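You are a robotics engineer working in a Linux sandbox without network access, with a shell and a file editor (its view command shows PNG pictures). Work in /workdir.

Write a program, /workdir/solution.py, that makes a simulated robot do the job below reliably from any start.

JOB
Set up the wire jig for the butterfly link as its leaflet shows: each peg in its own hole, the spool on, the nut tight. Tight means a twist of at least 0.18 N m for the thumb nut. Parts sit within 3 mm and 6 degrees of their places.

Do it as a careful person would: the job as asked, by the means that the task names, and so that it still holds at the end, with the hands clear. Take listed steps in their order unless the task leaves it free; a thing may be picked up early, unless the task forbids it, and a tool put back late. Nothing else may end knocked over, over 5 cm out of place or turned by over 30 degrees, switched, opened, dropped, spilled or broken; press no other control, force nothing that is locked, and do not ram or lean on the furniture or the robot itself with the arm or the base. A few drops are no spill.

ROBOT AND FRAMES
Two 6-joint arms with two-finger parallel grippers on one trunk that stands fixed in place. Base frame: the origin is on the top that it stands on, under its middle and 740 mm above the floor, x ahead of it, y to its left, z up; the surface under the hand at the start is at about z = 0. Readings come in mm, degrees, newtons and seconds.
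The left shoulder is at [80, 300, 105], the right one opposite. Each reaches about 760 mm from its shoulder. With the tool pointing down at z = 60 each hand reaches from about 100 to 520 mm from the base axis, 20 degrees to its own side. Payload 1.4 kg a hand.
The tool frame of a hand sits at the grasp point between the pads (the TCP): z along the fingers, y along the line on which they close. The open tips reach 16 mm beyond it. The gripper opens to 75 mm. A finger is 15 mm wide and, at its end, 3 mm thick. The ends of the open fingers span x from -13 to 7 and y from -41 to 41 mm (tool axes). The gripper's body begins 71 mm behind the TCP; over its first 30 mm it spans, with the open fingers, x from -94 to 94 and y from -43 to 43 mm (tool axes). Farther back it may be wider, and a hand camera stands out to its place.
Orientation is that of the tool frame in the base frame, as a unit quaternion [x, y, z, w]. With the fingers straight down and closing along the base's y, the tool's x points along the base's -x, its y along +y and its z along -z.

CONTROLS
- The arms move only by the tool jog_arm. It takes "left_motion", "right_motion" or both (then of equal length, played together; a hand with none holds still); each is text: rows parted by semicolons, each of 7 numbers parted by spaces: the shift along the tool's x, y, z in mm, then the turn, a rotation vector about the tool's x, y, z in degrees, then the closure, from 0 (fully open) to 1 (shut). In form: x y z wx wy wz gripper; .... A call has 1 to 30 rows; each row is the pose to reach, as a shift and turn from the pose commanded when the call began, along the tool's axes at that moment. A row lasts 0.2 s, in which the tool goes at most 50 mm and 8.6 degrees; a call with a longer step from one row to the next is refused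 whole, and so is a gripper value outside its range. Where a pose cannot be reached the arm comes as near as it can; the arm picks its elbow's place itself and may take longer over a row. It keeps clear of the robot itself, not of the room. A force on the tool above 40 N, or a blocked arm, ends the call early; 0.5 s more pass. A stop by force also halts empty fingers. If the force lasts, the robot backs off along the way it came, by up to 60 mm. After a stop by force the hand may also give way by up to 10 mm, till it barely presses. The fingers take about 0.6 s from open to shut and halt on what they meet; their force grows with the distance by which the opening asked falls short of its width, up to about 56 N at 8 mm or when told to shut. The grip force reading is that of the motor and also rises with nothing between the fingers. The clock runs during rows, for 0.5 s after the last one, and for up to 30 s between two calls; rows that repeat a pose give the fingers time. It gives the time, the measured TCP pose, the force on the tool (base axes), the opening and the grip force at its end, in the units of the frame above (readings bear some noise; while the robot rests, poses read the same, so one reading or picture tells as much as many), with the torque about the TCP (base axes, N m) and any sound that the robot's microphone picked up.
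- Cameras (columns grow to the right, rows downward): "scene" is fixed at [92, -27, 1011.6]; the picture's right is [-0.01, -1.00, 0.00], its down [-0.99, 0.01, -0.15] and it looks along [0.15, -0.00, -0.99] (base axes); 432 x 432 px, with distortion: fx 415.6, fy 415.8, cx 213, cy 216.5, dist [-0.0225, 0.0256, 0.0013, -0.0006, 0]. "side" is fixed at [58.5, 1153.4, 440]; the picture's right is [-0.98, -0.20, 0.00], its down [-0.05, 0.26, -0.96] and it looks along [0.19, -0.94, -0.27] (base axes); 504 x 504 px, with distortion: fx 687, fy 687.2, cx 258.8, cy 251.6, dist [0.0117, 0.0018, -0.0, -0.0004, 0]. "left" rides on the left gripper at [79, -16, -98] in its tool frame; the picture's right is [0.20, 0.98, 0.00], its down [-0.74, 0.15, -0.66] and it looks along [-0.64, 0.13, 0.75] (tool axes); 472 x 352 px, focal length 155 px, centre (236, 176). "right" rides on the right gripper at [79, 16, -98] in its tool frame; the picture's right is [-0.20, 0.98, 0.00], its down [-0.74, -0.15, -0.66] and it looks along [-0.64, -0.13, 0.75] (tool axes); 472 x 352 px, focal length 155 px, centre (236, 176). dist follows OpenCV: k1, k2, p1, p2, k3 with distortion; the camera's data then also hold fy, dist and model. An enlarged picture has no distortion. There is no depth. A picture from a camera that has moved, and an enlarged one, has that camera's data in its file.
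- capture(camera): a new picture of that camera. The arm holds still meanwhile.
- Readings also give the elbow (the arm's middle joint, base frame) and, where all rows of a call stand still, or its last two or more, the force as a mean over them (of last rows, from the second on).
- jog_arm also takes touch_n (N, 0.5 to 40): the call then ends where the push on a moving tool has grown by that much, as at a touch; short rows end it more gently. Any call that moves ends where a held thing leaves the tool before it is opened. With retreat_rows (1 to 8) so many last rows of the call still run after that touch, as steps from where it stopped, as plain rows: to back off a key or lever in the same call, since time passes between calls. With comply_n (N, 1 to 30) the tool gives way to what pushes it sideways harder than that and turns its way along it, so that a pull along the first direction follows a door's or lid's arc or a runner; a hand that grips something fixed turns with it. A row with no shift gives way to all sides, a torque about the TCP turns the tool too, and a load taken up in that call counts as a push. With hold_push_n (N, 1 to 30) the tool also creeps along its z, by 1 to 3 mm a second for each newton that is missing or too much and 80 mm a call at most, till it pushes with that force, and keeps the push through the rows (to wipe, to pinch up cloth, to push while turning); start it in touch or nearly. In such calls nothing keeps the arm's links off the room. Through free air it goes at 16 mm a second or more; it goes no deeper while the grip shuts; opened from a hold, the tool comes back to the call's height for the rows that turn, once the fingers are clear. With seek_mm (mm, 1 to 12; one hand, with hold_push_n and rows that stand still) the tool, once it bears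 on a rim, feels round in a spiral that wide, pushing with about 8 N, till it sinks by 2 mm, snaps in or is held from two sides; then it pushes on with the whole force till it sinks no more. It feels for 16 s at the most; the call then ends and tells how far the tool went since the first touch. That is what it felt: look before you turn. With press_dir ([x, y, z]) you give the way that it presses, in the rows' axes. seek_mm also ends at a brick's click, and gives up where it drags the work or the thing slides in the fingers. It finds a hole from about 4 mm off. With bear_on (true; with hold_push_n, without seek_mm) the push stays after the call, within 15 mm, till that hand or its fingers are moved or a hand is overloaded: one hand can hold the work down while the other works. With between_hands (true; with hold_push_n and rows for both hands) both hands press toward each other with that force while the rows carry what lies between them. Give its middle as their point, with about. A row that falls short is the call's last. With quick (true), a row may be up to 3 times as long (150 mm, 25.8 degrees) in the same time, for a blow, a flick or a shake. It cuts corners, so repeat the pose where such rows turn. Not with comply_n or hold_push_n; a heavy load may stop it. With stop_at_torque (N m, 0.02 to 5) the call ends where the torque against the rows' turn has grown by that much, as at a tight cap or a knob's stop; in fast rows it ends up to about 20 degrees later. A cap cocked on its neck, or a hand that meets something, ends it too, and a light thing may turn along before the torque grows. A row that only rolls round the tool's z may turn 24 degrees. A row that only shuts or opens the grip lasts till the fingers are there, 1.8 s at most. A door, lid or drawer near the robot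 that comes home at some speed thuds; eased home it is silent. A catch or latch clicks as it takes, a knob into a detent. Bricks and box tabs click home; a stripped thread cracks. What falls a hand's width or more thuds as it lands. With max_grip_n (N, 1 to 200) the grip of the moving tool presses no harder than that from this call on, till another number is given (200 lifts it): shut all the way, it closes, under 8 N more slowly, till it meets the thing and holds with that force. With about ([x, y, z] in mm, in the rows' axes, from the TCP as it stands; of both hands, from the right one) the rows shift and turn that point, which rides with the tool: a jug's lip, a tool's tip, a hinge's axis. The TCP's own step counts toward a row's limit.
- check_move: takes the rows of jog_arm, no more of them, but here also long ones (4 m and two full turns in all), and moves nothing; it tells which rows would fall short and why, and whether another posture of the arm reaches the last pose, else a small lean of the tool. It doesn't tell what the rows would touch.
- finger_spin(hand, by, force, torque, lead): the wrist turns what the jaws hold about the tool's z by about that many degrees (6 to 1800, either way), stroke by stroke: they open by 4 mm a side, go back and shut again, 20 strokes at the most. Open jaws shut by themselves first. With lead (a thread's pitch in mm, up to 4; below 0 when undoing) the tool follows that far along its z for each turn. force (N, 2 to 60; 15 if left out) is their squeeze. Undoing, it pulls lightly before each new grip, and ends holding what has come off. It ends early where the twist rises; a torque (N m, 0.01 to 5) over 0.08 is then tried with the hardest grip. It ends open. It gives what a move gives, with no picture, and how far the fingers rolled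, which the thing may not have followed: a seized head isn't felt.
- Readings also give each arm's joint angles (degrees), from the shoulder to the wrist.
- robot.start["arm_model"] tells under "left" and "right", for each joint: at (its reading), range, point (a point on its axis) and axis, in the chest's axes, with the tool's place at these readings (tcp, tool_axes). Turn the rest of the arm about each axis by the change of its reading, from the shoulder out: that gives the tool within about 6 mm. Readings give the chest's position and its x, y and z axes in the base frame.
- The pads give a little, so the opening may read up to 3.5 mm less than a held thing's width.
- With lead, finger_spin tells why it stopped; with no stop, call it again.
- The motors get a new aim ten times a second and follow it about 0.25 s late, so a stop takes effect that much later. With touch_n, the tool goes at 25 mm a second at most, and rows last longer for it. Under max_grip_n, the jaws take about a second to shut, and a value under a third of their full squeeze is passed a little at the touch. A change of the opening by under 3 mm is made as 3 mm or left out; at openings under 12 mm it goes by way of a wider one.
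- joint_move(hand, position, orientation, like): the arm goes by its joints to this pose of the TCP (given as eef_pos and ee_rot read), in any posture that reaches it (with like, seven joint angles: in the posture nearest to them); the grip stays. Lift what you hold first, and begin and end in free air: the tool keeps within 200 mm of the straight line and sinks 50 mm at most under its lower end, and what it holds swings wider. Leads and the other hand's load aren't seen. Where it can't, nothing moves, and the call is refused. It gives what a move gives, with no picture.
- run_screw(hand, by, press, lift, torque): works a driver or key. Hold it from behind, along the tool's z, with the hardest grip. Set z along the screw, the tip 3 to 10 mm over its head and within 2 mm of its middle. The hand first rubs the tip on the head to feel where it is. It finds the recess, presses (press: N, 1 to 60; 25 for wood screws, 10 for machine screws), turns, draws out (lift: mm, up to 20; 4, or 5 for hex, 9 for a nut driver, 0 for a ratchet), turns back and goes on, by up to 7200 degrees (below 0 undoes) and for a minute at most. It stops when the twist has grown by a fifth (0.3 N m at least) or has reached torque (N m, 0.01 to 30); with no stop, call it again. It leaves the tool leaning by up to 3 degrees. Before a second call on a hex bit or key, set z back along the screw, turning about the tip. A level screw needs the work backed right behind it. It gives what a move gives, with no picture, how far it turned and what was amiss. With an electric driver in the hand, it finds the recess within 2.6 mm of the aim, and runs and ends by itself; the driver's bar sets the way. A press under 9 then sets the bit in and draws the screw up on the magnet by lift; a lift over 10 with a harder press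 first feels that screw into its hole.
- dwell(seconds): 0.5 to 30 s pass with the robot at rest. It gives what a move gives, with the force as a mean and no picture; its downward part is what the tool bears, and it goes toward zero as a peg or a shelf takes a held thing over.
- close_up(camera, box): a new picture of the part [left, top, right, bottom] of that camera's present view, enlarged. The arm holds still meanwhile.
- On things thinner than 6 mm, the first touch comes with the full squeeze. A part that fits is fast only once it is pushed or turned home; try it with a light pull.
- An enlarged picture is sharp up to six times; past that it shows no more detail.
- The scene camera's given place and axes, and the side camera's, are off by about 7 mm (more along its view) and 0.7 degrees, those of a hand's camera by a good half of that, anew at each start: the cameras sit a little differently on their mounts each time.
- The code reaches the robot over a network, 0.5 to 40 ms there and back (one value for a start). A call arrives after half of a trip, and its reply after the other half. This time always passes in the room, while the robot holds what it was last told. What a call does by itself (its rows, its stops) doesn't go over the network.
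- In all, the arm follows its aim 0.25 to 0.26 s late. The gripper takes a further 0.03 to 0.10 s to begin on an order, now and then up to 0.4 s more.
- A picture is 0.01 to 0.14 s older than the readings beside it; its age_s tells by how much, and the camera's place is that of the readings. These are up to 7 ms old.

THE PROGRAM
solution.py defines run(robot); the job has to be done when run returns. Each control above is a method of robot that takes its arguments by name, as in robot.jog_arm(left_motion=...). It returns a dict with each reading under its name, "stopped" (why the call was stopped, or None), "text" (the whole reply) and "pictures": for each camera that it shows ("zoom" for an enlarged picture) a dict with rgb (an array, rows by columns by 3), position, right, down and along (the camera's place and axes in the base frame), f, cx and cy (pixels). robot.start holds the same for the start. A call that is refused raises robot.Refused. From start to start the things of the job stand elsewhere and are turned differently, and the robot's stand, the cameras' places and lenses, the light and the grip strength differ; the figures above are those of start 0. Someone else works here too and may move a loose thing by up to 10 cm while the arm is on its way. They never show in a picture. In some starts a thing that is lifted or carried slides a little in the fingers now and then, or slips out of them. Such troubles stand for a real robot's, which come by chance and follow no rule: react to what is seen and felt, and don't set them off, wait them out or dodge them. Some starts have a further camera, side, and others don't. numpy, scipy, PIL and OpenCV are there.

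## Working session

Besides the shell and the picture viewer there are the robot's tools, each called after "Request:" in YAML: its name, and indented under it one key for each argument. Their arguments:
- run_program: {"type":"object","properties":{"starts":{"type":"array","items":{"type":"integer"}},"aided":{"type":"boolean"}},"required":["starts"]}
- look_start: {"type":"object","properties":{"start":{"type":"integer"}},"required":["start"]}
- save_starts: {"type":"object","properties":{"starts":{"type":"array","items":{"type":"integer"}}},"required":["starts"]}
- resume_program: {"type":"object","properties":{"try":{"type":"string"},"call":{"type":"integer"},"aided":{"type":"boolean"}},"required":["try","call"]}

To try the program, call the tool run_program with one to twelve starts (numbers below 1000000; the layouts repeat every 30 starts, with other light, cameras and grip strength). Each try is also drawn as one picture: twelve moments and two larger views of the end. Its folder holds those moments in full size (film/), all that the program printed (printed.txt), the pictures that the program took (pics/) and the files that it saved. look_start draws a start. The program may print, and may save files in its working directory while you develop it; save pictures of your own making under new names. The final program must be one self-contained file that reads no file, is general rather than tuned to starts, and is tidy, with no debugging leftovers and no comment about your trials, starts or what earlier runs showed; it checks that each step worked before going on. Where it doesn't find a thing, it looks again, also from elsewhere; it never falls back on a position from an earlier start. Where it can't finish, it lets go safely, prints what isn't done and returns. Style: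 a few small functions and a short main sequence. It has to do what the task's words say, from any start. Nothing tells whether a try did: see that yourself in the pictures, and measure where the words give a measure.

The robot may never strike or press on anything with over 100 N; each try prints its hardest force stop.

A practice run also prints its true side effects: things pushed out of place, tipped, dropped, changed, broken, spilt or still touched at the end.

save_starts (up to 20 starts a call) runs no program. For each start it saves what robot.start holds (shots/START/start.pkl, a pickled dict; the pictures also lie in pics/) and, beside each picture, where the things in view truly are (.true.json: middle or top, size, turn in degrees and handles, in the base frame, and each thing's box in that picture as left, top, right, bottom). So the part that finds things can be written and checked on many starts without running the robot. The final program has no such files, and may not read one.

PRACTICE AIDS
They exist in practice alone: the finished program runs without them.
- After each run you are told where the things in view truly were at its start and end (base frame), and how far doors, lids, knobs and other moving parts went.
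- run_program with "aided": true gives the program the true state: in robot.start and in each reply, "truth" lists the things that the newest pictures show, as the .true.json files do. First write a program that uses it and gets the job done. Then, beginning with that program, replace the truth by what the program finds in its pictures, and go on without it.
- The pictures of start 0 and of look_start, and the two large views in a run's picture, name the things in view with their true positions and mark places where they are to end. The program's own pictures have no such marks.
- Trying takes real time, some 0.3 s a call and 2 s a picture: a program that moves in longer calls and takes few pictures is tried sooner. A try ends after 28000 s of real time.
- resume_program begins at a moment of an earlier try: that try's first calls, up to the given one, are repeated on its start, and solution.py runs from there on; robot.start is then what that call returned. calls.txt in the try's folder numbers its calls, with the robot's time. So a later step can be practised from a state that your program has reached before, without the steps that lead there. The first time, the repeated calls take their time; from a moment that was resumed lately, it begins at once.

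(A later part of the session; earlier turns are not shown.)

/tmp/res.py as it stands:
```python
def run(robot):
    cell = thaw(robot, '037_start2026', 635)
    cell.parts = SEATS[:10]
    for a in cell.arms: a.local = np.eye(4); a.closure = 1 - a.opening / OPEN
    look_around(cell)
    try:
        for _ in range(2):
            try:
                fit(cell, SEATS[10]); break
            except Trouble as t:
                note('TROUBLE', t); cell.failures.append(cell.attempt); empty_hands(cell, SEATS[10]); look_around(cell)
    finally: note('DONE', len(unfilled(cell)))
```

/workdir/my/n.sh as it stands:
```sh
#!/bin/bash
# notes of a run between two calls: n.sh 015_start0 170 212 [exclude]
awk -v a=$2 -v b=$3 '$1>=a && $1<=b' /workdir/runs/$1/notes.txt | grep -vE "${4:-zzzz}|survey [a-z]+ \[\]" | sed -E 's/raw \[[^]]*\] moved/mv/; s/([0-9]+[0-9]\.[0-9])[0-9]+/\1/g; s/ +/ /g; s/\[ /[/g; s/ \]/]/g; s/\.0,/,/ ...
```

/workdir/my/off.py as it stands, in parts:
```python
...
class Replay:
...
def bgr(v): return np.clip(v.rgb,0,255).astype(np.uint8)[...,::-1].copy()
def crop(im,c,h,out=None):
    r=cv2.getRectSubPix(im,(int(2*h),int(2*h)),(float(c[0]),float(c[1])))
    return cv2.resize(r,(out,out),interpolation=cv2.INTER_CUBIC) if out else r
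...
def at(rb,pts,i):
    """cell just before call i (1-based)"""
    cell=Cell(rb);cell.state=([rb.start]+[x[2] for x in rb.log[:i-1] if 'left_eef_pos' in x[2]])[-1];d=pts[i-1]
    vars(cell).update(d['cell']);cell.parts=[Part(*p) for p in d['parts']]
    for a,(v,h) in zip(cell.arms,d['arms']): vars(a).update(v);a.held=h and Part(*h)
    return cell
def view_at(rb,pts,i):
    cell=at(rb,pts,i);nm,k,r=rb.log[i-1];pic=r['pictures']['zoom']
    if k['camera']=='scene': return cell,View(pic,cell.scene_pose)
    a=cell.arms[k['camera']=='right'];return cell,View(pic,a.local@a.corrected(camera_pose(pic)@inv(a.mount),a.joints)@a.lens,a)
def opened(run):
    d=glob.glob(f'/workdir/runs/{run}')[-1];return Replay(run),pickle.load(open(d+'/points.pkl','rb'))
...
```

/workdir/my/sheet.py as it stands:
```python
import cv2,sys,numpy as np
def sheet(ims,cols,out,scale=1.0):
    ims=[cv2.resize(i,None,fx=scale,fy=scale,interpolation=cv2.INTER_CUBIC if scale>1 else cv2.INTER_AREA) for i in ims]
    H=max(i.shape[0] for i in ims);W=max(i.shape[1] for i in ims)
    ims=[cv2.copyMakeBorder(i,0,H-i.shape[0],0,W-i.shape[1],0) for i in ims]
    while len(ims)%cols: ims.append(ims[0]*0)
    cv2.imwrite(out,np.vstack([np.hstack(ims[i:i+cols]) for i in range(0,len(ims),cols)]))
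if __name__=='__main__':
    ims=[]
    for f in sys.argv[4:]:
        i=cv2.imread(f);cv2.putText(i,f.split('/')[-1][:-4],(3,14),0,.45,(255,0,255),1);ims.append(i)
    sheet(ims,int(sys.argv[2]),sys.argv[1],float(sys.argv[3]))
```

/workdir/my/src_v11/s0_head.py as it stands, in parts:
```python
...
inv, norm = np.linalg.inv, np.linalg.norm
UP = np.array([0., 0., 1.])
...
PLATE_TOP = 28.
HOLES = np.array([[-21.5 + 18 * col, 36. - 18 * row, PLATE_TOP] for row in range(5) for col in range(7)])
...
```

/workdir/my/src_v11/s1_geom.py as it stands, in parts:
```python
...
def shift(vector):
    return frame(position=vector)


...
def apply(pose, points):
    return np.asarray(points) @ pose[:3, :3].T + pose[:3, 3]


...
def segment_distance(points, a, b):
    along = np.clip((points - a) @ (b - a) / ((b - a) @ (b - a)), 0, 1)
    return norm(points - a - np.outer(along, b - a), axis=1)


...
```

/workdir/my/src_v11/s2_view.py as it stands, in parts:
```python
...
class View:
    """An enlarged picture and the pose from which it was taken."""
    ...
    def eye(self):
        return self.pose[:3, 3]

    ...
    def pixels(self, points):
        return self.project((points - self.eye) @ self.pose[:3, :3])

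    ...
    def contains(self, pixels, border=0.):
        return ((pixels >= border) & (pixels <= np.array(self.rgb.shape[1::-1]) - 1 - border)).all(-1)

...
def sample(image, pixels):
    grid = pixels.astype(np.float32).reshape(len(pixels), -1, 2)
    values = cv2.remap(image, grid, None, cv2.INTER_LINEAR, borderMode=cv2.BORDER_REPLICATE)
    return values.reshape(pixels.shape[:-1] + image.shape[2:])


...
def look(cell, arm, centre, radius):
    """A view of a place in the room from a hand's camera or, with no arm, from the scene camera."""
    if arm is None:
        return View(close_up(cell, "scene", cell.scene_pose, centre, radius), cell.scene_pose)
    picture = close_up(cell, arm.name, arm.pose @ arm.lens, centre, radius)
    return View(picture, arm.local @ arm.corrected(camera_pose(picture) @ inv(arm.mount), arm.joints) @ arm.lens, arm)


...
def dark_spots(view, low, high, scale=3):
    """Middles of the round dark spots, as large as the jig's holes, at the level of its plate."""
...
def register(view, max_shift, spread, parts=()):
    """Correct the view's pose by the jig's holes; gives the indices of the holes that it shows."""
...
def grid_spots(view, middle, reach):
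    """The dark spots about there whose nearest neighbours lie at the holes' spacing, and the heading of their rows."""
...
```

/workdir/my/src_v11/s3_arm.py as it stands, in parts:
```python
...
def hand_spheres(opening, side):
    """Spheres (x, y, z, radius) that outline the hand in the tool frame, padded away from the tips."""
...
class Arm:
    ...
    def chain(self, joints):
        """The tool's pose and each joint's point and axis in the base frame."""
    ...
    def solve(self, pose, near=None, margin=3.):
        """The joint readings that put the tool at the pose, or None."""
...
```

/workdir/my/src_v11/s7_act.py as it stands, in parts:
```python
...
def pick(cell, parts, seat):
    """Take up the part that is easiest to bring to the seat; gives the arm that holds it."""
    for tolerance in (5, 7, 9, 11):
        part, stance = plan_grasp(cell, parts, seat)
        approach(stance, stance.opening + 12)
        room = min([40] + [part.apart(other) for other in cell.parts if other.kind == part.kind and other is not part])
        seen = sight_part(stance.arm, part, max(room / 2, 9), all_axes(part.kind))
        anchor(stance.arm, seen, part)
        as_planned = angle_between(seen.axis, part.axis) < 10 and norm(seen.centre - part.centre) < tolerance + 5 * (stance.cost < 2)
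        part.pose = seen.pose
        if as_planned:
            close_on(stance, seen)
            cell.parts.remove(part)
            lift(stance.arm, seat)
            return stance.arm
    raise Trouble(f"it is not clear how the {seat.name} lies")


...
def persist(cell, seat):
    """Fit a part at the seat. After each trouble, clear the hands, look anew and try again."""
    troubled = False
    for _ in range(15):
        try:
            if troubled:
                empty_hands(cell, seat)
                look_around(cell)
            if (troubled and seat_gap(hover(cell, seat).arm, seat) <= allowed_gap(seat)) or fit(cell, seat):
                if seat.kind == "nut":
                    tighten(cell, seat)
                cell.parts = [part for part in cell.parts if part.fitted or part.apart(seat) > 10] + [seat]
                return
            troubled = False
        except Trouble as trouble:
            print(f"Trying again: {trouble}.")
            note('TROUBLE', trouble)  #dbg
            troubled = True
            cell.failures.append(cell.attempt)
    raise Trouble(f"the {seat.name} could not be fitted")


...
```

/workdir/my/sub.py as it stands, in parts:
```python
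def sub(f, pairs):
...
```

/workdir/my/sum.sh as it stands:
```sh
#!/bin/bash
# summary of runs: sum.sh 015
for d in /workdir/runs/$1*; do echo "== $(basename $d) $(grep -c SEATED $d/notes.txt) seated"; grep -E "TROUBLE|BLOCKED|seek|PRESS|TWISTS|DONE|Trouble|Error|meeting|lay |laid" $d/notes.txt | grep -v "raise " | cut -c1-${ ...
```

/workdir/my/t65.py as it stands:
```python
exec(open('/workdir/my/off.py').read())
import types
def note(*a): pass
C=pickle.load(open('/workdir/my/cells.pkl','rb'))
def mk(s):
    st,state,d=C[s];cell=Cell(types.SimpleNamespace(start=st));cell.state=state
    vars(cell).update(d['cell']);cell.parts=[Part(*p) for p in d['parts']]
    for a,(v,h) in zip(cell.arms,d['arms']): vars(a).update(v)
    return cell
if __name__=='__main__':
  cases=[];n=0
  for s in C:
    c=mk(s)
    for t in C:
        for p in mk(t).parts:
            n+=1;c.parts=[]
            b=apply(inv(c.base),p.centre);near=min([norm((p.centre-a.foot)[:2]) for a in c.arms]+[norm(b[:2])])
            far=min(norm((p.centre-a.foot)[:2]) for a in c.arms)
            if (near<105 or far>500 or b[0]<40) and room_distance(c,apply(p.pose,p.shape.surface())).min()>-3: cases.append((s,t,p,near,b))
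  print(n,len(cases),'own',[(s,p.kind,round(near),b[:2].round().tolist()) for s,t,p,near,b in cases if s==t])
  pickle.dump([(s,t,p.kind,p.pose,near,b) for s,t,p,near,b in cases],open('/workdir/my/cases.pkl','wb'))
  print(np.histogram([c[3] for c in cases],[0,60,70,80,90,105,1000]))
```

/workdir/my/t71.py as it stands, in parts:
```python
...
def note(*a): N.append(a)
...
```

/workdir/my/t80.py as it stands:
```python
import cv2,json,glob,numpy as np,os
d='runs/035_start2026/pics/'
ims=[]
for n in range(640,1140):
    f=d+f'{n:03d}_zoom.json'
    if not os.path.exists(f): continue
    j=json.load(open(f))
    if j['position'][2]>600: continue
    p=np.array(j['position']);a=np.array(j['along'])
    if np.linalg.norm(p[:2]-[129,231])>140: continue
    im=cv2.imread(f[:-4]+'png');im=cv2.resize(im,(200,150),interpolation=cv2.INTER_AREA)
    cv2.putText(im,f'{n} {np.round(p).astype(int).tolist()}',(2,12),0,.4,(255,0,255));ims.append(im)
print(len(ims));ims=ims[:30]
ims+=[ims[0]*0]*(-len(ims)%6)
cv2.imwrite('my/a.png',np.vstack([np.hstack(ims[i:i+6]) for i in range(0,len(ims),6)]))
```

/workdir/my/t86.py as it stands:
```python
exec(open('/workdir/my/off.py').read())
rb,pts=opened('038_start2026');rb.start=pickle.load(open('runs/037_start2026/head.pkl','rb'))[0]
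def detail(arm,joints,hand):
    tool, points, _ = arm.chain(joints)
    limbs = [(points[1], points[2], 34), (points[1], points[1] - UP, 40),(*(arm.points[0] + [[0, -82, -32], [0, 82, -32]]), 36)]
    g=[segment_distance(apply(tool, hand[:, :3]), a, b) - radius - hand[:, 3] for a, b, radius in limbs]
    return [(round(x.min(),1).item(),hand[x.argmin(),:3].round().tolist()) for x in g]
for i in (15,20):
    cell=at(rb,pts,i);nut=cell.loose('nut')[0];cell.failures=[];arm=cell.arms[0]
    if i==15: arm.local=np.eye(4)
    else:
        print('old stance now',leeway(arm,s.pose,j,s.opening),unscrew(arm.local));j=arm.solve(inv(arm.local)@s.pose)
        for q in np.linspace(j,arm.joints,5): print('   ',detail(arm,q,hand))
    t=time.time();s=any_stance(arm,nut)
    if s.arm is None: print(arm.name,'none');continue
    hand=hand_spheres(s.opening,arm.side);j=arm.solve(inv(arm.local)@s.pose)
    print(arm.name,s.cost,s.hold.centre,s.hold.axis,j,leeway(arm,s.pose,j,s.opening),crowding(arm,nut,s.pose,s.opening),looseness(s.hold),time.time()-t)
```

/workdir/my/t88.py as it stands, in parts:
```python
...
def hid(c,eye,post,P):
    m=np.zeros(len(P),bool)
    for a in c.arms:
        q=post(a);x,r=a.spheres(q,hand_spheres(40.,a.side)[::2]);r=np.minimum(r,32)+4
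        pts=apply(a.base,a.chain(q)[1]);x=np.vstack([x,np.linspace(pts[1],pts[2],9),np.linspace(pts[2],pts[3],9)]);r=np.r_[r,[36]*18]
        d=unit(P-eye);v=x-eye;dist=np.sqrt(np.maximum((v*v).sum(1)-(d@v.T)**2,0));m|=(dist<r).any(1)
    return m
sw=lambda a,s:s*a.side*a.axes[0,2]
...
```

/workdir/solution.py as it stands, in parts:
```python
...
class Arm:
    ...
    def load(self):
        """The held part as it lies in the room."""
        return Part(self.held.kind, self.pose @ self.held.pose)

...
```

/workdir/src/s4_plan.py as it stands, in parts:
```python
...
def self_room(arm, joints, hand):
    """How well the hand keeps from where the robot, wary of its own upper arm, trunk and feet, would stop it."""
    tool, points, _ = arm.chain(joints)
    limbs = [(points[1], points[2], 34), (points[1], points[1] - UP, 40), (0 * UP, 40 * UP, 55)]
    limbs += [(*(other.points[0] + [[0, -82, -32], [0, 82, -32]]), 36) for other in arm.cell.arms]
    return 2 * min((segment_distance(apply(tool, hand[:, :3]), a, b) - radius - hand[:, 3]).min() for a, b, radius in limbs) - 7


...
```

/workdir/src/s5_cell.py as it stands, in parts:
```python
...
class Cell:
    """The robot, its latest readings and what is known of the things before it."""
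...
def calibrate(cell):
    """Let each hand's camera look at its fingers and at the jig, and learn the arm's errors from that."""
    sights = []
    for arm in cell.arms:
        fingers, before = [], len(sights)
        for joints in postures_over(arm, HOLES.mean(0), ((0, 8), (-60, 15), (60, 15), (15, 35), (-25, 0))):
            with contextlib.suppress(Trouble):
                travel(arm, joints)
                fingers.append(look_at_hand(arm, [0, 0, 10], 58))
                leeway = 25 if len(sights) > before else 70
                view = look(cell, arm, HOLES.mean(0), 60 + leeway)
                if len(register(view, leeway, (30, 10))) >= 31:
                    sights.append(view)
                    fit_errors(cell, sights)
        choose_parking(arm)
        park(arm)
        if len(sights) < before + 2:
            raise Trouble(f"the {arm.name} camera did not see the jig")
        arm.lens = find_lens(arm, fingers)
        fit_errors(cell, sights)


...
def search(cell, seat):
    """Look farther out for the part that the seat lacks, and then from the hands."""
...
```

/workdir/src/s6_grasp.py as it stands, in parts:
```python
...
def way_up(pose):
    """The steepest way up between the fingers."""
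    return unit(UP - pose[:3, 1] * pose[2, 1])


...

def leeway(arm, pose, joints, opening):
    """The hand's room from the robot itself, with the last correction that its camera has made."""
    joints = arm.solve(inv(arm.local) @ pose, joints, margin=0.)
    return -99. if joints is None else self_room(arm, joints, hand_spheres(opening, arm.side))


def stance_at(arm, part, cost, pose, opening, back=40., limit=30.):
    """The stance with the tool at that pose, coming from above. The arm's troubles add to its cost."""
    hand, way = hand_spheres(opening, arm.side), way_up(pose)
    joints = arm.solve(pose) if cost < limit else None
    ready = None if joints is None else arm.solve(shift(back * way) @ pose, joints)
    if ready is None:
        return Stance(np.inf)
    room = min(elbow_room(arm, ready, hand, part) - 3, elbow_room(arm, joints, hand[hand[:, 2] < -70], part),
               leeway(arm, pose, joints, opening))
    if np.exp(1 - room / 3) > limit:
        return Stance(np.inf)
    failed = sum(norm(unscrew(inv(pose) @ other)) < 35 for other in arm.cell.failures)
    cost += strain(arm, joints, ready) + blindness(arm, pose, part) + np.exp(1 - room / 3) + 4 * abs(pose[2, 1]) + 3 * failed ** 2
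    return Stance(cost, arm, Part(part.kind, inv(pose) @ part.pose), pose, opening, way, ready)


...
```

Request:
run_program:
  starts: [2026]

```text
start 2026: the program ran to its end; ended at 190 s after 506 calls; force stops 0; side effects: none; picture: runs/041_start2026/film.png
truly, at the start (base frame, mm): small blue peg middle [331.0, -311.0, 7.0], turned -166.0 degrees; small blue peg middle [231.0, -254.0, 17.0], turned -75.0 degrees; small blue peg middle [452.0, -169.0, 25.0], turned -6.0 degrees; small blue peg middle [156.0, -90.0, 15.0], turned 20.0 degrees; medium red peg middle [452.0, -112.0, 25.0], turned -128.0 degrees; medium red peg middle [459.0, -226.0, 25.0], turned 153.0 degrees; large yellow peg middle [308.0, -335.0, 15.0], turned -86.0 degrees; large yellow peg middle [441.0, 3.0, 25.0], turned -73.0 degrees; copper wire spool middle [332.0, 128.0, 25.0], turned 35.0 degrees; brake collar middle [138.0, 84.0, 15.0], turned -144.0 degrees; thumb nut middle [129.0, 231.0, 12.0], turned 9.0 degrees; short brown ring cone middle [534.0, 377.0, 28.0], turned -77.0 degrees; short beige ring cone middle [509.0, 484.0, 28.0], turned -77.0 degrees; teal t-shirt middle [423.0, -531.0, 36.0], its own corners (two of the hem, then the upper outer ends) [[445.0, -607.0, 5.0], [421.0, -538.0, 5.0], [507.0, -460.0, 5.0], [361.0, -602.0, 5.0]], the middle of its top edge [426.0, -444.0, 9.0], 20% lying open; white basket middle [432.0, -532.0, 43.0], turned 13.0 degrees; tall beige ring cone middle [527.0, 534.0, 40.0], turned -77.0 degrees
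truly, at the end (base frame, mm): small blue peg middle [331.0, -311.0, 7.0], turned -166.0 degrees; small blue peg middle [231.0, -254.0, 17.0], turned -75.0 degrees; small blue peg middle [452.0, -169.0, 25.0], turned -6.0 degrees; small blue peg middle [156.0, -90.0, 15.0], turned 20.0 degrees; medium red peg middle [452.0, -112.0, 25.0], turned -128.0 degrees; medium red peg middle [459.0, -226.0, 25.0], turned 153.0 degrees; large yellow peg middle [308.0, -335.0, 15.0], turned -86.0 degrees; large yellow peg middle [441.0, 3.0, 25.0], turned -73.0 degrees; copper wire spool middle [332.0, 128.0, 25.0], turned 35.0 degrees; brake collar middle [138.0, 84.0, 15.0], turned -144.0 degrees; thumb nut middle [129.0, 231.0, 12.0], turned 9.0 degrees; green project board middle [301.0, -3.0, 13.0], turned -77.0 degrees; wire jig middle [251.0, -7.0, 46.0], turned -77.0 degrees; teal t-shirt middle [423.0, -531.0, 36.0], its own corners (two of the hem, then the upper outer ends) [[445.0, -607.0, 5.0], [421.0, -538.0, 5.0], [507.0, -460.0, 5.0], [361.0, -602.0, 5.0]], the middle of its top edge [426.0, -444.0, 9.0], 20% lying open; white basket middle [432.0, -532.0, 43.0], turned 13.0 degrees; short brown ring cone middle [534.0, 377.0, 28.0], turned -77.0 degrees
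```

```bash
cd /workdir && cp my/final_v2.py solution.py; python3 - <<'E'
import pickle,collections,re
D=pickle.load(open('/workdir/runs/040_start2026/checks.pkl','rb'))
for d in D[:3]: print(d[1][:500])
print(collections.Counter(re.sub(r'[-\d.]+(, [-\d.]+)*','#',t)[:110] for q,t in D).most_common(6))
E
```

```text
Traceback (most recent call last):
  File "<stdin>", line 2, in <module>
FileNotFoundError: [Errno 2] No such file or directory: '/workdir/runs/040_start2026/checks.pkl'
```

```bash
cd /workdir && ls runs | tail -4; python3 - <<'E'
import pickle,collections,re
D=pickle.load(open('/workdir/runs/041_start2026/checks.pkl','rb'))
for d in D[:3]: print(d[1][:500])
print(collections.Counter(re.sub(r'[-\d.]+(, [-\d.]+)*','#',t)[:110] for q,t in D).most_common(6))
E
```

```text
037_start2026
038_start2026
039_start2026
041_start2026
left hand would fall short: row 20, 21, 22, 23, 24, 25, 26, 27, 28, 29 (row 20: the arm would meet the robot's body; short by 4.0 mm and 0.0 degrees; no clear posture reaches the last pose from here; it does with the tool turned by [-13.0, 7.0, -1.0] degrees about the base axes)
left hand would fall short: row 21, 22, 23, 24, 25, 26, 27, 28, 29 (row 21: the arm would meet the robot's body; short by 3.0 mm and 0.0 degrees; no clear posture reaches the last pose from here; it does with the tool turned by [0.0, 12.0, 8.0] degrees about the base axes)
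left hand would fall short: row 18, 19, 20, 21, 22, 23, 24, 25, 26, 27, 28, 29 (row 18: the arm would meet the robot's body; short by 4.0 mm and 0.0 degrees; no clear posture reaches the last pose from here; it does with the tool turned by [-17.0, 24.0, -4.0] degrees about the base axes)
[("left hand would fall short: row # (row #: the arm would meet the robot's body; short by # mm and # degrees; no", 477), ('every row is in reach', 12), ('left hand would fall short: row # (row #: joint # at its end (# is at the shoulder); short by # mm and # degre', 11)]
```

```bash
cd /workdir && cat > my/t89.py <<'E'
exec(open('/workdir/my/off.py').read())
import re
D=pickle.load(open('runs/041_start2026/checks.pkl','rb'));rb=Replay('041_start2026');c=Cell(rb);c.base=np.eye(4);a=c.arms[0];Q=[]
for qs,t in D:
    m=re.search(r"\(row (\d+): the arm would meet the robot's body; short by ([\d.]+) mm",t)
    if m and float(m[2])<6:
        i=int(m[1])-1-round(float(m[2])/1.5);Q.append((qs[i]+qs[i+1])/2)
H=hand_spheres(36.,1);ch=[a.chain(q) for q in Q];p0=a.points[0]
def gaps(H,v):
    out=[]
    for T,P,_ in ch:
        x=apply(T,H[:,:3]);out.append([segment_distance(x,P[1],P[2])-v[0]-H[:,3],norm(x-P[1],axis=1)-v[1]-H[:,3],segment_distance(x,p0+[v[3],-v[4],v[5]],p0+[v[3],v[4],v[5]])-v[2]-H[:,3]])
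    return np.array(out)
v0=np.array([34,40,36,0,82,-32.])
def rep(H,v):
    G=gaps(H,v);g=G.min((1,2));w=G.min(2).argmin(1);s=G.min(1).argmin(1);grp=np.where(H[:,2]>5,0,np.where(H[:,2]>-20,1,np.where(H[:,2]>-65,2,np.where(H[:,0]>0,3,4))))[s]
    for k in range(3):
        for j in range(5):
            m=(w==k)&(grp==j)
            if m.sum(): print(['upper','shoulder','stand'][k],['tip','finger','base','cam','body'][j],m.sum(),np.percentile(g[m],[2,15,50,85,98]))
print(len(Q));rep(H,v0)
def H2(u): h=H.copy();h[-1]+=u;return h
r=least_squares(lambda u:np.r_[gaps(H2(u[6:]),v0+u[:6]).min((1,2)),u/5],np.zeros(10),loss='soft_l1',f_scale=2,diff_step=None,max_nfev=15);print(v0+r.x[:6],H2(r.x[6:])[-1]);rep(H2(r.x[6:]),v0+r.x[:6])
E
python3 my/t89.py
```

```text
471
upper cam 54 [-6.73 -3.27  0.81  4.48  6.49]
shoulder finger 1 [7.4 7.4 7.4 7.4 7.4]
shoulder base 35 [4.13 6.26 7.61 8.44 9.16]
shoulder cam 47 [-6.78 -3.68 -0.32  1.63  2.62]
shoulder body 164 [-1.74  0.18  2.52  6.68  9.67]
stand tip 52 [-6.79  0.17  5.31 10.96 66.94]
stand finger 31 [-2.48  0.48  3.72  7.21 10.89]
stand base 46 [-2.69  1.29  5.96  7.7  15.75]
stand cam 8 [-13.88 -11.53  -5.9   -3.34   1.39]
stand body 33 [-10.38  -5.4    1.21   4.14   5.63]
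[ 39.51  43.46  34.1    8.69  79.38 -25.24] [  87.31  -20.81 -109.93   19.63]
upper cam 55 [-8.54 -3.76  0.25  2.68  4.84]
shoulder finger 1 [3.94 3.94 3.94 3.94 3.94]
shoulder base 33 [0.61 2.65 3.96 5.   5.73]
shoulder cam 41 [-4.74 -3.13  0.66  2.53  4.86]
shoulder body 157 [-5.2  -3.35 -0.98  2.98  5.85]
stand tip 40 [-2.9  -0.48  0.65  3.64 73.4 ]
stand finger 44 [-3.76 -1.54  0.57  1.87  4.21]
stand base 53 [-5.43 -1.26  1.38  2.73  4.25]
stand cam 8 [-12.55  -7.4   -2.24   3.42   8.32]
stand body 39 [-13.66  -7.92  -4.35  -1.11   1.32]
```

```bash
cd /workdir && sed -i 's/range(640,1140)/range(1128,1200)/; s/>140: continue/>440: continue/; s/ims\[:30\]/ims[:12]/' my/t80.py && python3 my/t80.py; cat > /tmp/e.py <<'E'
exec(open('/workdir/my/sub.py').read())
sub('s4_plan.py',[("(points[1], points[2], 34), (points[1], points[1] - UP, 40), (0 * UP, 40 * UP, 55)]","(points[1], points[2], 35), (points[1], points[1] - UP, 43), (0 * UP, 40 * UP, 57)]"),
("[[0, -82, -32], [0, 82, -32]]), 36)","[[9, -79, -25], [9, 79, -25]]), 34)"),("for a, b, radius in limbs) - 7","for a, b, radius in limbs) - 4")])
E
python3 /tmp/e.py; python3 my/t86.py
```

```text
24
left 11.54904609786631 [-4.42  0.   16.61] [ 0.48 -0.02 -0.88] [ 35.53   0.29 138.84  63.04  83.14  10.82] 11.024341713700466 5.57843861795246 0.6056062445853806 25.058959484100342
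old stance now -2.2854362780720265 [ 8.27  2.21 -2.16  0.    0.    0.  ]
    [(1.9, [84.0, -20.0, -110.0]), (13.2, [84.0, -20.0, -110.0]), (7.7, [7.0, -23.0, 6.0])]
    [(3.3, [84.0, -20.0, -110.0]), (19.8, [84.0, -20.0, -110.0]), (6.7, [7.0, -21.0, 13.0])]
    [(4.7, [84.0, -20.0, -110.0]), (26.8, [84.0, -20.0, -110.0]), (6.1, [7.0, -20.0, 16.0])]
    [(6.2, [84.0, -20.0, -110.0]), (34.3, [84.0, -20.0, -110.0]), (7.1, [7.0, -20.0, 16.0])]
    [(7.7, [84.0, -20.0, -110.0]), (38.3, [7.0, 28.0, -16.0]), (9.9, [7.0, -20.0, 16.0])]
left 11.75723272223957 [-4.28  0.   16.42] [ 0.48 -0.01 -0.88] [ 34.56  -1.88 140.3   63.7   83.91  10.53] 0.19730805983934374 6.212958495212179 0.378176680969827 25.306545972824097
```

View /workdir/my/a.png

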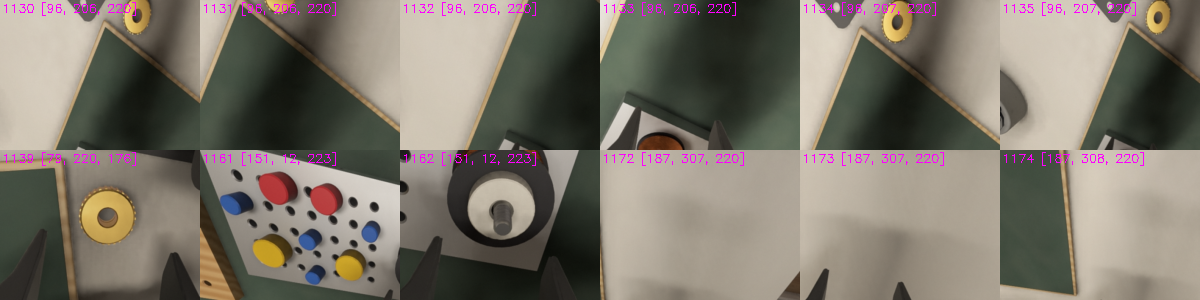

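```bash
cd /workdir && cat > /tmp/e.py <<'E'
exec(open('/workdir/my/sub.py').read())
sub('s7_act.py',[('''        if as_planned:
''','''        note('leeway', leeway(stance.arm, stance.pose, stance.ready, stance.opening))  #dbg
        if as_planned and leeway(stance.arm, stance.pose, stance.ready, stance.opening) > 8 - tolerance:
'''),("for _ in range(15):","for _ in range(20):")])
E
python3 /tmp/e.py; sed -i 's/for _ in range(2)/for _ in range(4)/' /tmp/res.py; my/build.sh /tmp/res.py
```

```text
(no output)
```

Request:
resume_program:
  try: "035_start2026"
  call: 721

```text
start 2026: the program ran to its end; ended at 1255 s after 94 calls; force stops 0; side effects: none; picture: runs/042_start2026/film.png
truly, at the start (base frame, mm): small blue peg middle [331.0, -311.0, 7.0], turned -166.0 degrees; small blue peg middle [231.0, -254.0, 17.0], turned -75.0 degrees; small blue peg middle [452.0, -169.0, 25.0], turned -6.0 degrees; small blue peg middle [156.0, -90.0, 15.0], turned 20.0 degrees; medium red peg middle [452.0, -112.0, 25.0], turned -128.0 degrees; medium red peg middle [459.0, -226.0, 25.0], turned 153.0 degrees; large yellow peg middle [308.0, -335.0, 15.0], turned -86.0 degrees; large yellow peg middle [441.0, 3.0, 25.0], turned -73.0 degrees; copper wire spool middle [332.0, 128.0, 25.0], turned 35.0 degrees; brake collar middle [138.0, 84.0, 15.0], turned -144.0 degrees; thumb nut middle [129.0, 231.0, 12.0], turned 9.0 degrees; short brown ring cone middle [534.0, 377.0, 28.0], turned -77.0 degrees; short beige ring cone middle [509.0, 484.0, 28.0], turned -77.0 degrees; teal t-shirt middle [423.0, -531.0, 36.0], its own corners (two of the hem, then the upper outer ends) [[445.0, -607.0, 5.0], [421.0, -538.0, 5.0], [507.0,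 -460.0, 5.0], [361.0, -602.0, 5.0]], the middle of its top edge [426.0, -444.0, 9.0], 20% lying open; white basket middle [432.0, -532.0, 43.0], turned 13.0 degrees; tall beige ring cone middle [527.0, 534.0, 40.0], turned -77.0 degrees
truly, at the end (base frame, mm): small blue peg middle [253.0, -96.0, 32.0], turned -17.0 degrees; small blue peg middle [228.0, 9.0, 32.0], turned 112.0 degrees; small blue peg middle [293.0, -31.0, 32.0], turned 116.0 degrees; small blue peg middle [258.0, -39.0, 32.0], turned 5.0 degrees; medium red peg middle [227.0, -65.0, 32.0], turned -113.0 degrees; medium red peg middle [219.0, -30.0, 32.0], turned -25.0 degrees; large yellow peg middle [267.0, 0.0, 32.0], turned -25.0 degrees; large yellow peg middle [284.0, -70.0, 32.0], turned -88.0 degrees; copper wire spool middle [234.0, 62.0, 43.0], turned 81.0 degrees; brake collar middle [233.0, 62.0, 63.0], turned -38.0 degrees; thumb nut middle [345.0, 95.0, 17.0], turned 79.0 degrees; wire jig middle [250.0, -8.0, 46.0], turned -76.0 degrees; green project board middle [301.0, -3.0, 13.0], turned -76.0 degrees; wire jig leaflet middle [570.0, 61.0, 133.0], turned -78.0 degrees; teal t-shirt middle [423.0, -531.0, 36.0], its own corners (two of the hem, then the upper outer ends) [[445.0, -607.0, 5.0], [421.0, -538.0, 5.0], [507.0, -460.0, 5.0], [361.0, -602.0, 5.0]], the middle of its top edge [426.0, -444.0, 9.0], 20% lying open; short brown ring cone middle [534.0, 377.0, 28.0], turned -77.0 degrees
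```

```bash
cd /workdir && cp my/final_v2.py solution.py; r=$(ls runs | tail -1); echo $r; my/n.sh $r 0 400 'down|still|jig' | head -60
```

```text
042_start2026
11 survey nut [([-270,-65,10.0],0,1.47)]
11 plan nut [-269.5 -65.0 9.5] 0 left cost 43.8 10.8 hold [-4.37 -0 16.9] [0.49 -0.03 -0.87] open 35.0 [34.9 -4.5 133.1 74.2 83.0 9.29]
16 sight nut [-277.9 -67.6 9.5] raw 12.1 moved [-8.4 -2.66 0.] tilt 0.07 turned 0.07 score 1.76
16 leeway -5.15
16 plan nut [-269.5 -65.0 9.5] 0 left cost 44.6 11.6 hold [-4.27 0 16.7] [0.47 -0.01 -0.88] open 35.0 [36.0 -6.2 133.5 73.8 83.6 11.5]
19 sight nut [-277.7 -67.5 9.5] raw 12.1 moved [-8.13 -2.49 0.] tilt 0.09 turned 0.02 score 1.85
19 leeway 0.07
19 plan nut [-269.5 -65.0 9.5] 0 left cost 44.9 11.9 hold [-4.4 -0 16.6] [0.48 -0.01 -0.88] open 35.0 [36.1 -5.27 133.3 74.0 83.6 11.7]
22 sight nut [-278.2 -67.2 9.5] raw 11.6 moved [-8.69 -2.19 -0.] tilt 0.10 turned 0.01 score 1.90
22 leeway 0.68
29 TROUBLE the left hand did not get there
45 survey nut [([-270,-65,10.0],0,1.47)]
45 plan nut [-269.5 -64.9 9.5] 0 left cost 47.5 14.5 hold [-4.42 0 16.6] [0.48 -0.02 -0.88] open 35.0 [35.3 -5.25 133.4 74.0 83.2 10.6]
50 sight nut [-278.0 -67.3 9.5] raw 11.9 moved [-8.47 -2.35 0.] tilt 0.06 turned 0.06 score 1.77
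50 leeway -2.35
50 plan nut [-269.5 -64.9 9.5] 0 left cost 47.5 14.5 hold [-4.5 0 16.6] [0.49 -0.02 -0.87] open 35.0 [35.0 -4.54 133.2 74.2 83.1 10.8]
53 sight nut [-277.6 -67.7 9.5] raw 12.0 moved [-8.06 -2.77 0.] tilt 0.08 turned 0.03 score 1.87
53 leeway 0.38
53 plan nut [-269.5 -64.9 9.5] 0 left cost 47.4 14.4 hold [-4.32 0 16.4] [0.46 -0.01 -0.89] open 35.0 [35.8 -6.7 133.7 73.7 83.5 11.3]
56 sight nut [-277.8 -67.2 9.5] raw 12.1 moved [-8.23 -2.24 0.] tilt 0.09 turned 0.02 score 1.86
56 leeway -2.04
56 plan nut [-269.5 -64.9 9.5] 0 left cost 47.7 14.7 hold [-4.04 0 16.5] [0.45 -0.01 -0.89] open 35.0 [36.8 -7.29 133.8 73.6 83.9 11.8]
59 sight nut [-278.1 -66.5 9.5] raw 11.1 moved [-8.55 -1.54 0.] tilt 0.12 turned 0.04 score 1.89
59 leeway -2.44
62 sight nut [-270.0 -65.4 9.42] raw 9.46 moved [-0.48 -0.44 -0.08] tilt 0.13 turned 0.01 score 1.92
65 sight nut [-269.5 -65.8 9.35] raw 9.25 moved [0.56 -0.47 -0.07] tilt 0.10 turned 0.04 score 1.96
71 sight nut [-269.2 -66.0 9.31] raw 9.58 moved [0.26 -0.2 -0.03] tilt 0.11 turned 0.02 score 1.95
74 sight nut [-269.2 -66.2 9.28] raw 9.23 moved [0.02 -0.19 -0.04] tilt 0.19 turned 0.08 score 2.00
74 closing [0.13 -0.41 0.61] [0.44 -0 -0.9]
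76 held [-6.02 -0.35 15.6] mv [-2.11 -0.35 -1.5] axis [0.42 -0.01 -0.91] turned 1.90 score 1.43 open 23.0
77 lay [-80 110 19.5] [0 0 1.] 0.59
92 laid [3.3 -0.43 -1.66]
94 DONE 1
```

```bash
cd /workdir && cat > /tmp/e.py <<'E'
exec(open('/workdir/my/sub.py').read())
sub('s6_grasp.py',[(('def leeway(','def stance_at('),'''def leeway(arm, pose, joints, opening):
    """The hand's room from the robot itself on the way down to the pose, given its camera's last correction."""
    room = np.inf
    for back in (0, 15, 30):
        joints = arm.solve(inv(arm.local) @ shift(back * way_up(pose)) @ pose, joints, margin=0.)
        room = -99. if joints is None else min(room, self_room(arm, joints, hand_spheres(opening, arm.side)))
        if abs(room) > 30:
            break
    return room


''')])
sub('s5_cell.py',[('''                leeway = 25 if len(sights) > before else 70
                view = look(cell, arm, HOLES.mean(0), 60 + leeway)
                if len(register(view, leeway, (30, 10))) >= 31:''','''                max_shift = 25 if len(sights) > before else 70
                view = look(cell, arm, HOLES.mean(0), 60 + max_shift)
                if len(register(view, max_shift, (30, 10))) >= 31:''')])
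E
python3 /tmp/e.py; my/build.sh
```

```text
(no output)
```

Request:
run_program:
  starts: [2001,1017]

```text
start 2001: the program ran to its end; ended at 1868 s after 1767 calls; force stops 0; side effects: none; picture: runs/043_start2001/film.png
truly, at the start (base frame, mm): small blue peg middle [165.0, 73.0, 15.0], turned -128.0 degrees; small blue peg middle [250.0, -196.0, 15.0], turned -51.0 degrees; small blue peg middle [452.0, -105.0, 25.0], turned -115.0 degrees; small blue peg middle [154.0, -44.0, 15.0], turned -27.0 degrees; medium red peg middle [366.0, -13.0, 25.0], turned 175.0 degrees; medium red peg middle [365.0, -241.0, 10.0], turned -2.0 degrees; large yellow peg middle [183.0, -155.0, 23.0], turned 79.0 degrees; large yellow peg middle [404.0, -42.0, 25.0], turned -135.0 degrees; copper wire spool middle [430.0, 272.0, 25.0], turned -13.0 degrees; brake collar middle [315.0, 240.0, 15.0], turned 56.0 degrees; thumb nut middle [220.0, 263.0, 17.0], turned 140.0 degrees; short white ring cone middle [601.0, -343.0, 28.0], turned -97.0 degrees; teal t-shirt middle [264.0, -468.0, 36.0], its own corners (two of the hem, then the upper outer ends) [[258.0, -548.0, 5.0], [259.0, -475.0, 5.0], [368.0, -432.0, 5.0], [181.0, -513.0, 5.0]], the middle of its top edge [297.0, -388.0, 9.0], 20% lying open; white basket middle [273.0, -473.0, 43.0], turned -7.0 degrees; wire jig middle [287.0, 82.0, 46.0], turned -97.0 degrees; tall white ring cone middle [637.0, -302.0, 40.0], turned -97.0 degrees
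truly, at the end (base frame, mm): small blue peg middle [283.0, 50.0, 32.0], turned -113.0 degrees; small blue peg middle [259.0, -1.0, 32.0], turned -82.0 degrees; small blue peg middle [272.0, 106.0, 32.0], turned -85.0 degrees; small blue peg middle [319.0, 46.0, 32.0], turned -1.0 degrees; medium red peg middle [250.0, 73.0, 32.0], turned -139.0 degrees; medium red peg middle [245.0, 37.0, 32.0], turned 82.0 degrees; large yellow peg middle [297.0, 12.0, 32.0], turned -4.0 degrees; large yellow peg middle [306.0, 84.0, 32.0], turned -119.0 degrees; copper wire spool middle [297.0, 154.0, 43.0], turned -13.0 degrees; brake collar middle [297.0, 154.0, 62.0], turned 53.0 degrees; thumb nut middle [297.0, 154.0, 74.0], turned 129.0 degrees; teal t-shirt middle [264.0, -468.0, 36.0], its own corners (two of the hem, then the upper outer ends) [[258.0, -548.0, 5.0], [259.0, -475.0, 5.0], [368.0, -432.0, 5.0], [181.0, -513.0, 5.0]], the middle of its top edge [297.0, -388.0, 9.0], 20% lying open; white basket middle [273.0, -473.0, 43.0], turned -7.0 degrees; wire jig middle [287.0, 83.0, 46.0], turned -97.0 degrees
Trying again: no red peg is to be seen.
Trying again: no red peg is to be seen.
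Trying again: no red peg is to be seen.
Trying again: no red peg is to be seen.
Trying again: no red peg is to be seen.

start 1017: the program ran to its end; ended at 11 s after 13 calls; force stops 0; side effects: none; picture: runs/043_start1017/film.png
truly, at the start (base frame, mm): small blue peg middle [166.0, 57.0, 15.0], turned 171.0 degrees; small blue peg middle [228.0, -12.0, 25.0], turned 66.0 degrees; small blue peg middle [437.0, 103.0, 25.0], turned 142.0 degrees; small blue peg middle [218.0, 52.0, 25.0], turned 125.0 degrees; medium red peg middle [400.0, 173.0, 25.0], turned -159.0 degrees; medium red peg middle [365.0, -106.0, 10.0], turned -13.0 degrees; large yellow peg middle [232.0, -121.0, 15.0], turned -110.0 degrees; large yellow peg middle [472.0, -11.0, 25.0], turned -137.0 degrees; copper wire spool middle [452.0, 244.0, 25.0], turned 154.0 degrees; brake collar middle [429.0, 407.0, 15.0], turned 75.0 degrees; thumb nut middle [205.0, 394.0, 7.0], turned 6.0 degrees; teal t-shirt middle [342.0, -365.0, 36.0], its own corners (two of the hem, then the upper outer ends) [[345.0, -444.0, 5.0], [339.0, -372.0, 5.0], [442.0, -318.0, 5.0], [264.0, -418.0, 5.0]], the middle of its top edge [367.0, -281.0, 9.0], 20% lying open; white basket middle [352.0, -368.0, 43.0], turned -1.0 degrees; wire jig middle [307.0, 185.0, 46.0], turned -91.0 degrees; green project board middle [357.0, 177.0, 13.0], turned -91.0 degrees; wire jig leaflet middle [628.0, 181.0, 133.0], turned -92.0 degrees
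truly, at the end (base frame, mm): small blue peg middle [166.0, 57.0, 15.0], turned 171.0 degrees; small blue peg middle [228.0, -12.0, 25.0], turned 66.0 degrees; small blue peg middle [437.0, 103.0, 25.0], turned 142.0 degrees; small blue peg middle [218.0, 52.0, 25.0], turned 125.0 degrees; medium red peg middle [400.0, 173.0, 25.0], turned -159.0 degrees; medium red peg middle [365.0, -106.0, 10.0], turned -13.0 degrees; large yellow peg middle [232.0, -121.0, 15.0], turned -110.0 degrees; large yellow peg middle [472.0, -11.0, 25.0], turned -137.0 degrees; copper wire spool middle [452.0, 244.0, 25.0], turned 154.0 degrees; brake collar middle [429.0, 407.0, 15.0], turned 75.0 degrees; thumb nut middle [205.0, 394.0, 7.0], turned 6.0 degrees; teal t-shirt middle [342.0, -365.0, 36.0], its own corners (two of the hem, then the upper outer ends) [[345.0, -444.0, 5.0], [339.0, -372.0, 5.0], [442.0, -318.0, 5.0], [264.0, -418.0, 5.0]], the middle of its top edge [367.0, -281.0, 9.0], 20% lying open; white basket middle [352.0, -368.0, 43.0], turned -1.0 degrees; wire jig middle [307.0, 185.0, 46.0], turned -91.0 degrees; green project board middle [357.0, 177.0, 13.0], turned -91.0 degrees; wire jig leaflet middle [628.0, 181.0, 133.0], turned -92.0 degrees
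Stopped: the jig was not found.
Not fitted: blue peg, blue peg, blue peg, blue peg, yellow peg, yellow peg, red peg, red peg, spool, collar, nut
```

```bash
cd /workdir && cp my/final_v2.py solution.py; r=$(ls runs | tail -1); my/sum.sh ${r:0:3} 110; grep -h survey runs/${r:0:3}*/notes.txt | sed 's/\.0,/,/g; s/\.0]/]/g; s/, /,/g' | cut -c1-200 | head -30
```

```text
== 043_start1017 0 seated
10 TROUBLE final the jig was not found
== 043_start2001 18 seated
365 meeting 1.03 39.44 [ 76.69   6.42 138.42] [-0.46 -0.53  0.71] [ 44.82 -25.08 130.06  28.52  85.73  95.78] 
604 TROUBLE no red peg is to be seen
772 TROUBLE no red peg is to be seen
941 TROUBLE no red peg is to be seen
1111 TROUBLE no red peg is to be seen
1279 TROUBLE no red peg is to be seen
1466 meeting 1.17 35.63 [ 74.13  10.1  138.42] [-0.65 -0.29  0.71] [ 30.45 -12.87 120.5   34.22  59.36  65.14]
1761 TWISTS 0.30 [0, 0.25, 0.29, 0.3, 0.33, 0.32]
1767 DONE
68 survey blue [([24,-120,20],0,1.18),([166,187,30],0,1.17),([166,187,30],0,1.15),([78,98,26],45,0.62),([-173,-85,22],60,0.29)]
72 survey red [([85,90,30],0,1.36),([102,140,26],44,0.66),([-154,9,22],135,0.6),([-170,-88,22],138,0.48)]
76 survey spool [([-205,118,25],0,1.77),([265,-187,15],0,0.25),([-230,135,25],0,0.42),([395,-29,15],0,0.12)]
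79 survey yellow [([109,132,30],0,1.36),([-166,-91,20],0,-0.3),([-151,3,25],47,0.47)]
83 survey nut [([-170,-89,19],0,1.53),([-155,5,24],96,0.62),([156,-51,33],121,0.36),([159,73,38],60,0.06)]
87 survey collar [([-160,8,14],0,1.43),([-82,31,43],90,0.4),([-77,14,43],90,0.39),([356,-41,15],90,0.31)]
101 survey blue [([281,-2,20],0,1.2),([141,-116,20],0,1.19)]
102 survey red [([244,-78,21],84,0.23)]
103 survey yellow [([248,-79,23],90,1.01)]
489 survey red []
498 survey red []
503 survey red []
508 survey red []
513 survey red []
519 survey red []
524 survey red []
529 survey red []
535 survey red []
540 survey red []
545 survey red []
550 survey red []
556 survey red []
566 survey red []
571 survey red []
577 survey red []
582 survey red []
587 survey red []
592 survey red []
598 survey red [([321,116,10],90,0.79)]
604 survey red [([320,118,10],90,0.72)]
```

```bash
cd /workdir && cat runs/043_start1017/notes.txt; cat > my/t90.py <<'E'
exec(open('/workdir/my/off.py').read())
rb,pts=opened('043_start1017');ims=[]
print([x[0][0] for x in rb.log])
idx=[i+1 for i,x in enumerate(rb.log) if x[0]=='close_up']
for (i,j),y in zip(zip(idx[::2],idx[1::2]),(30,200,-140)):
    cell,v=view_at(rb,pts,i);m=np.array([290,y,PLATE_TOP]);sp,h=grid_spots(v,m,230);al=dark_spots(v,m[:2]-230,m[:2]+230,2);m=np.median(sp,axis=0) if len(sp) else m
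    cell,w=view_at(rb,pts,j);sp2,h=grid_spots(w,m,125);al2=dark_spots(w,m[:2]-125,m[:2]+125,2);print(len(al),len(sp),m,len(al2),len(sp2),h,v.f,w.f,w.rgb.shape)
    if not ims:
      for vv,a,b in ((v,al,sp),(w,al2,sp2)):
        im=cv2.resize(bgr(vv),None,fx=3,fy=3,interpolation=cv2.INTER_CUBIC)
        for p in vv.pixels(a): cv2.circle(im,tuple((p*3+1).astype(int)),12,(0,0,255))
        for p in vv.pixels(b): cv2.circle(im,tuple((p*3+1).astype(int)),14,(0,255,0))
        ims.append(crop(im,vv.pixels(m)*3,330))
cv2.imwrite('my/a.png',np.hstack(ims))
E
python3 my/t90.py
```

```text
6 ends 35 72.76869 71.315865
6 ends 35 71.315865 72.76869
8 ends 35 78.33652 76.529755
8 ends 35 76.529755 78.33652
10 TROUBLE final the jig was not found
['j', 'j', 'j', 'j', 'c', 'c', 'c', 'c', 'c', 'c', 'j', 'j', 'j']
44 34 [332.47 153.14  27.  ] 39 35 -1.3999810456445874 1509.7 1867.1 (432, 432, 3)
46 35 [332.7  153.44  27.  ] 38 35 -1.3747954850244393 1492.4 1867.1 (432, 432, 3)
10 0 [ 290. -140.   28.] 4 0 0.0 1516.6 1877.7 (432, 432, 3)
```

View /workdir/my/a.png

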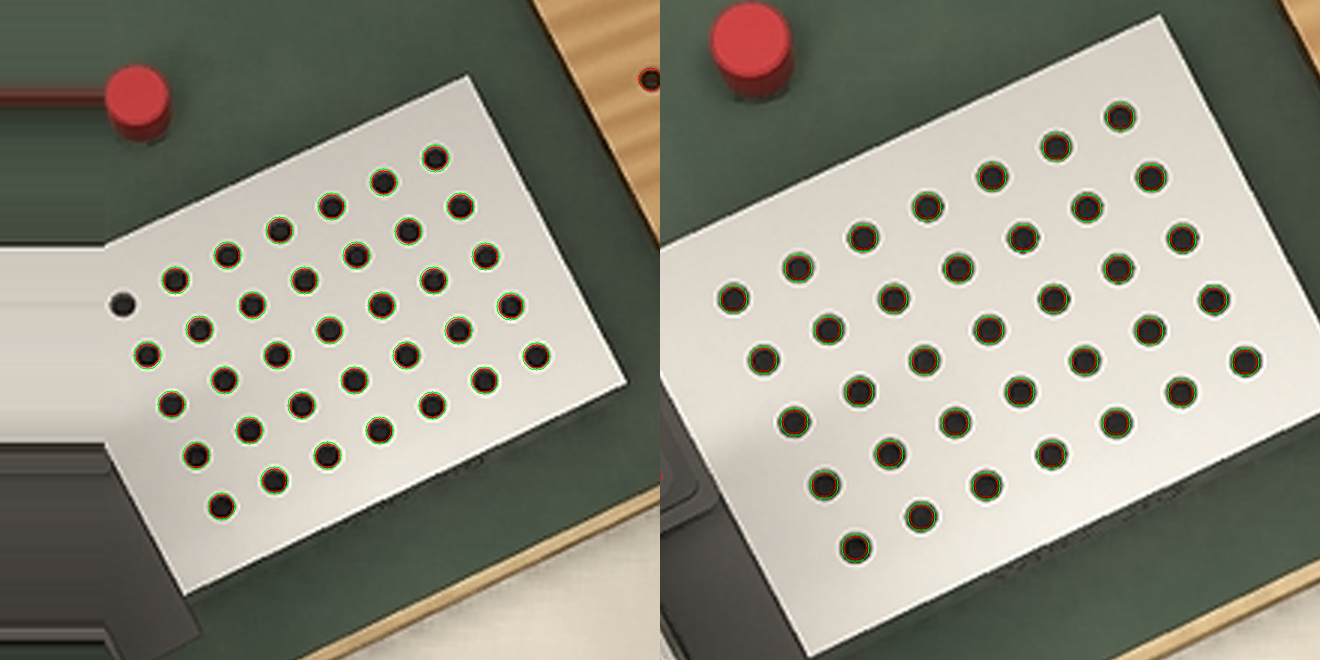

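```bash
cd /workdir && cat > my/t91.py <<'E'
exec(open('/workdir/my/t65.py').read().split("if __name__")[0])
R=[]
for d in sorted(glob.glob('runs/0[234]*_start*')):
    run=d[5:]
    if int(run[:3])<27 or not os.path.exists(d+'/points.pkl'): continue
    rb,pts=opened(run)
    if rb.start['time']>1 or len(rb.log)<100 or rb.log[20][0]=='check_move' or rb.log[0][0]!='jog_arm': continue
    idx=[i+1 for i,x in enumerate(rb.log[:20]) if x[0]=='close_up' and x[1]['camera']=='scene']
    cell=at(rb,pts,idx[-1]+1);v=View(rb.log[idx[-2]-1][2]['pictures']['zoom'],cell.scene_pose)
    px=v.pixels(np.array([[[x,y,PLATE_TOP] for y in range(-45,46,15)] for x in (-57,23.5,122)]))
    a,m,b=np.median(sample(v.smooth,px).mean(2),axis=1)
    if v.contains(px).all(): R.append((a/m,b/m,m))
print(len(R),np.percentile(R,[0,5,50,95,100],axis=0).T)
print([(s,[int(abs(a.parked[0])) for a in mk(s).arms]) for s in C if abs(mk(s).arms[1].parked[0])<55])
cams=pickle.load(open('my/cams.pkl','rb'));exec('def hid'+open('my/t88.py').read().split('def hid')[1].split('posts=')[0])
P=np.vstack([HOLES,[[x,y,PLATE_TOP] for y in range(-45,46,15) for x in (-57,122)]])
for s,(pos,al,f) in sorted(cams.items()):
    if s%30 not in C: continue
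    c=mk(s%30);eye=apply(c.base,np.array(pos));h=[int(hid(c,eye,lambda a:np.r_[sw(a,w),a.parked[1:]],P).sum()) for w in (0,20,35,-25)]+[int(hid(c,eye,lambda a:a.home,P).sum())]
    if any(h): print(s,h)
E
python3 my/t91.py
```

```text
Traceback (most recent call last):
  File "/workdir/my/t91.py", line 9, in <module>
    cell=at(rb,pts,idx[-1]+1);v=View(rb.log[idx[-2]-1][2]['pictures']['zoom'],cell.scene_pose)
                   ~~~^^^^
IndexError: list index out of range
```

```bash
cd /workdir && sed -i "s/^    cell=at(rb,pts,idx\[-1\]+1)/    if len(idx)<2: continue\n&/" my/t91.py; python3 my/t91.py
```

```text
38 [[  0.87   0.9    0.98   1.03   1.05]
 [  0.3    0.3    0.34   0.39   0.41]
 [173.83 179.24 219.71 248.29 250.5 ]]
[(1, [54, 54]), (2, [54, 54]), (3, [54, 54]), (4, [54, 54]), (5, [54, 54]), (7, [54, 54]), (9, [54, 44]), (12, [54, 54]), (13, [54, 54]), (14, [54, 54]), (16, [54, 54]), (17, [54, 54]), (20, [54, 54]), (21, [54, 54]), (22, [54, 54]), (23, [54, 54]), (24, [54, 54]), (25, [54, 54]), (26, [54, 54]), (28, [54, 54]), (29, [54, 54]), (27, [54, 19]), (0, [54, 54]), (6, [54, 54]), (8, [54, 54])]
25 [0, 0, 0, 2, 0]
26 [9, 1, 0, 31, 7]
56 [0, 0, 0, 2, 0]
1017 [3, 0, 0, 22, 0]
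```

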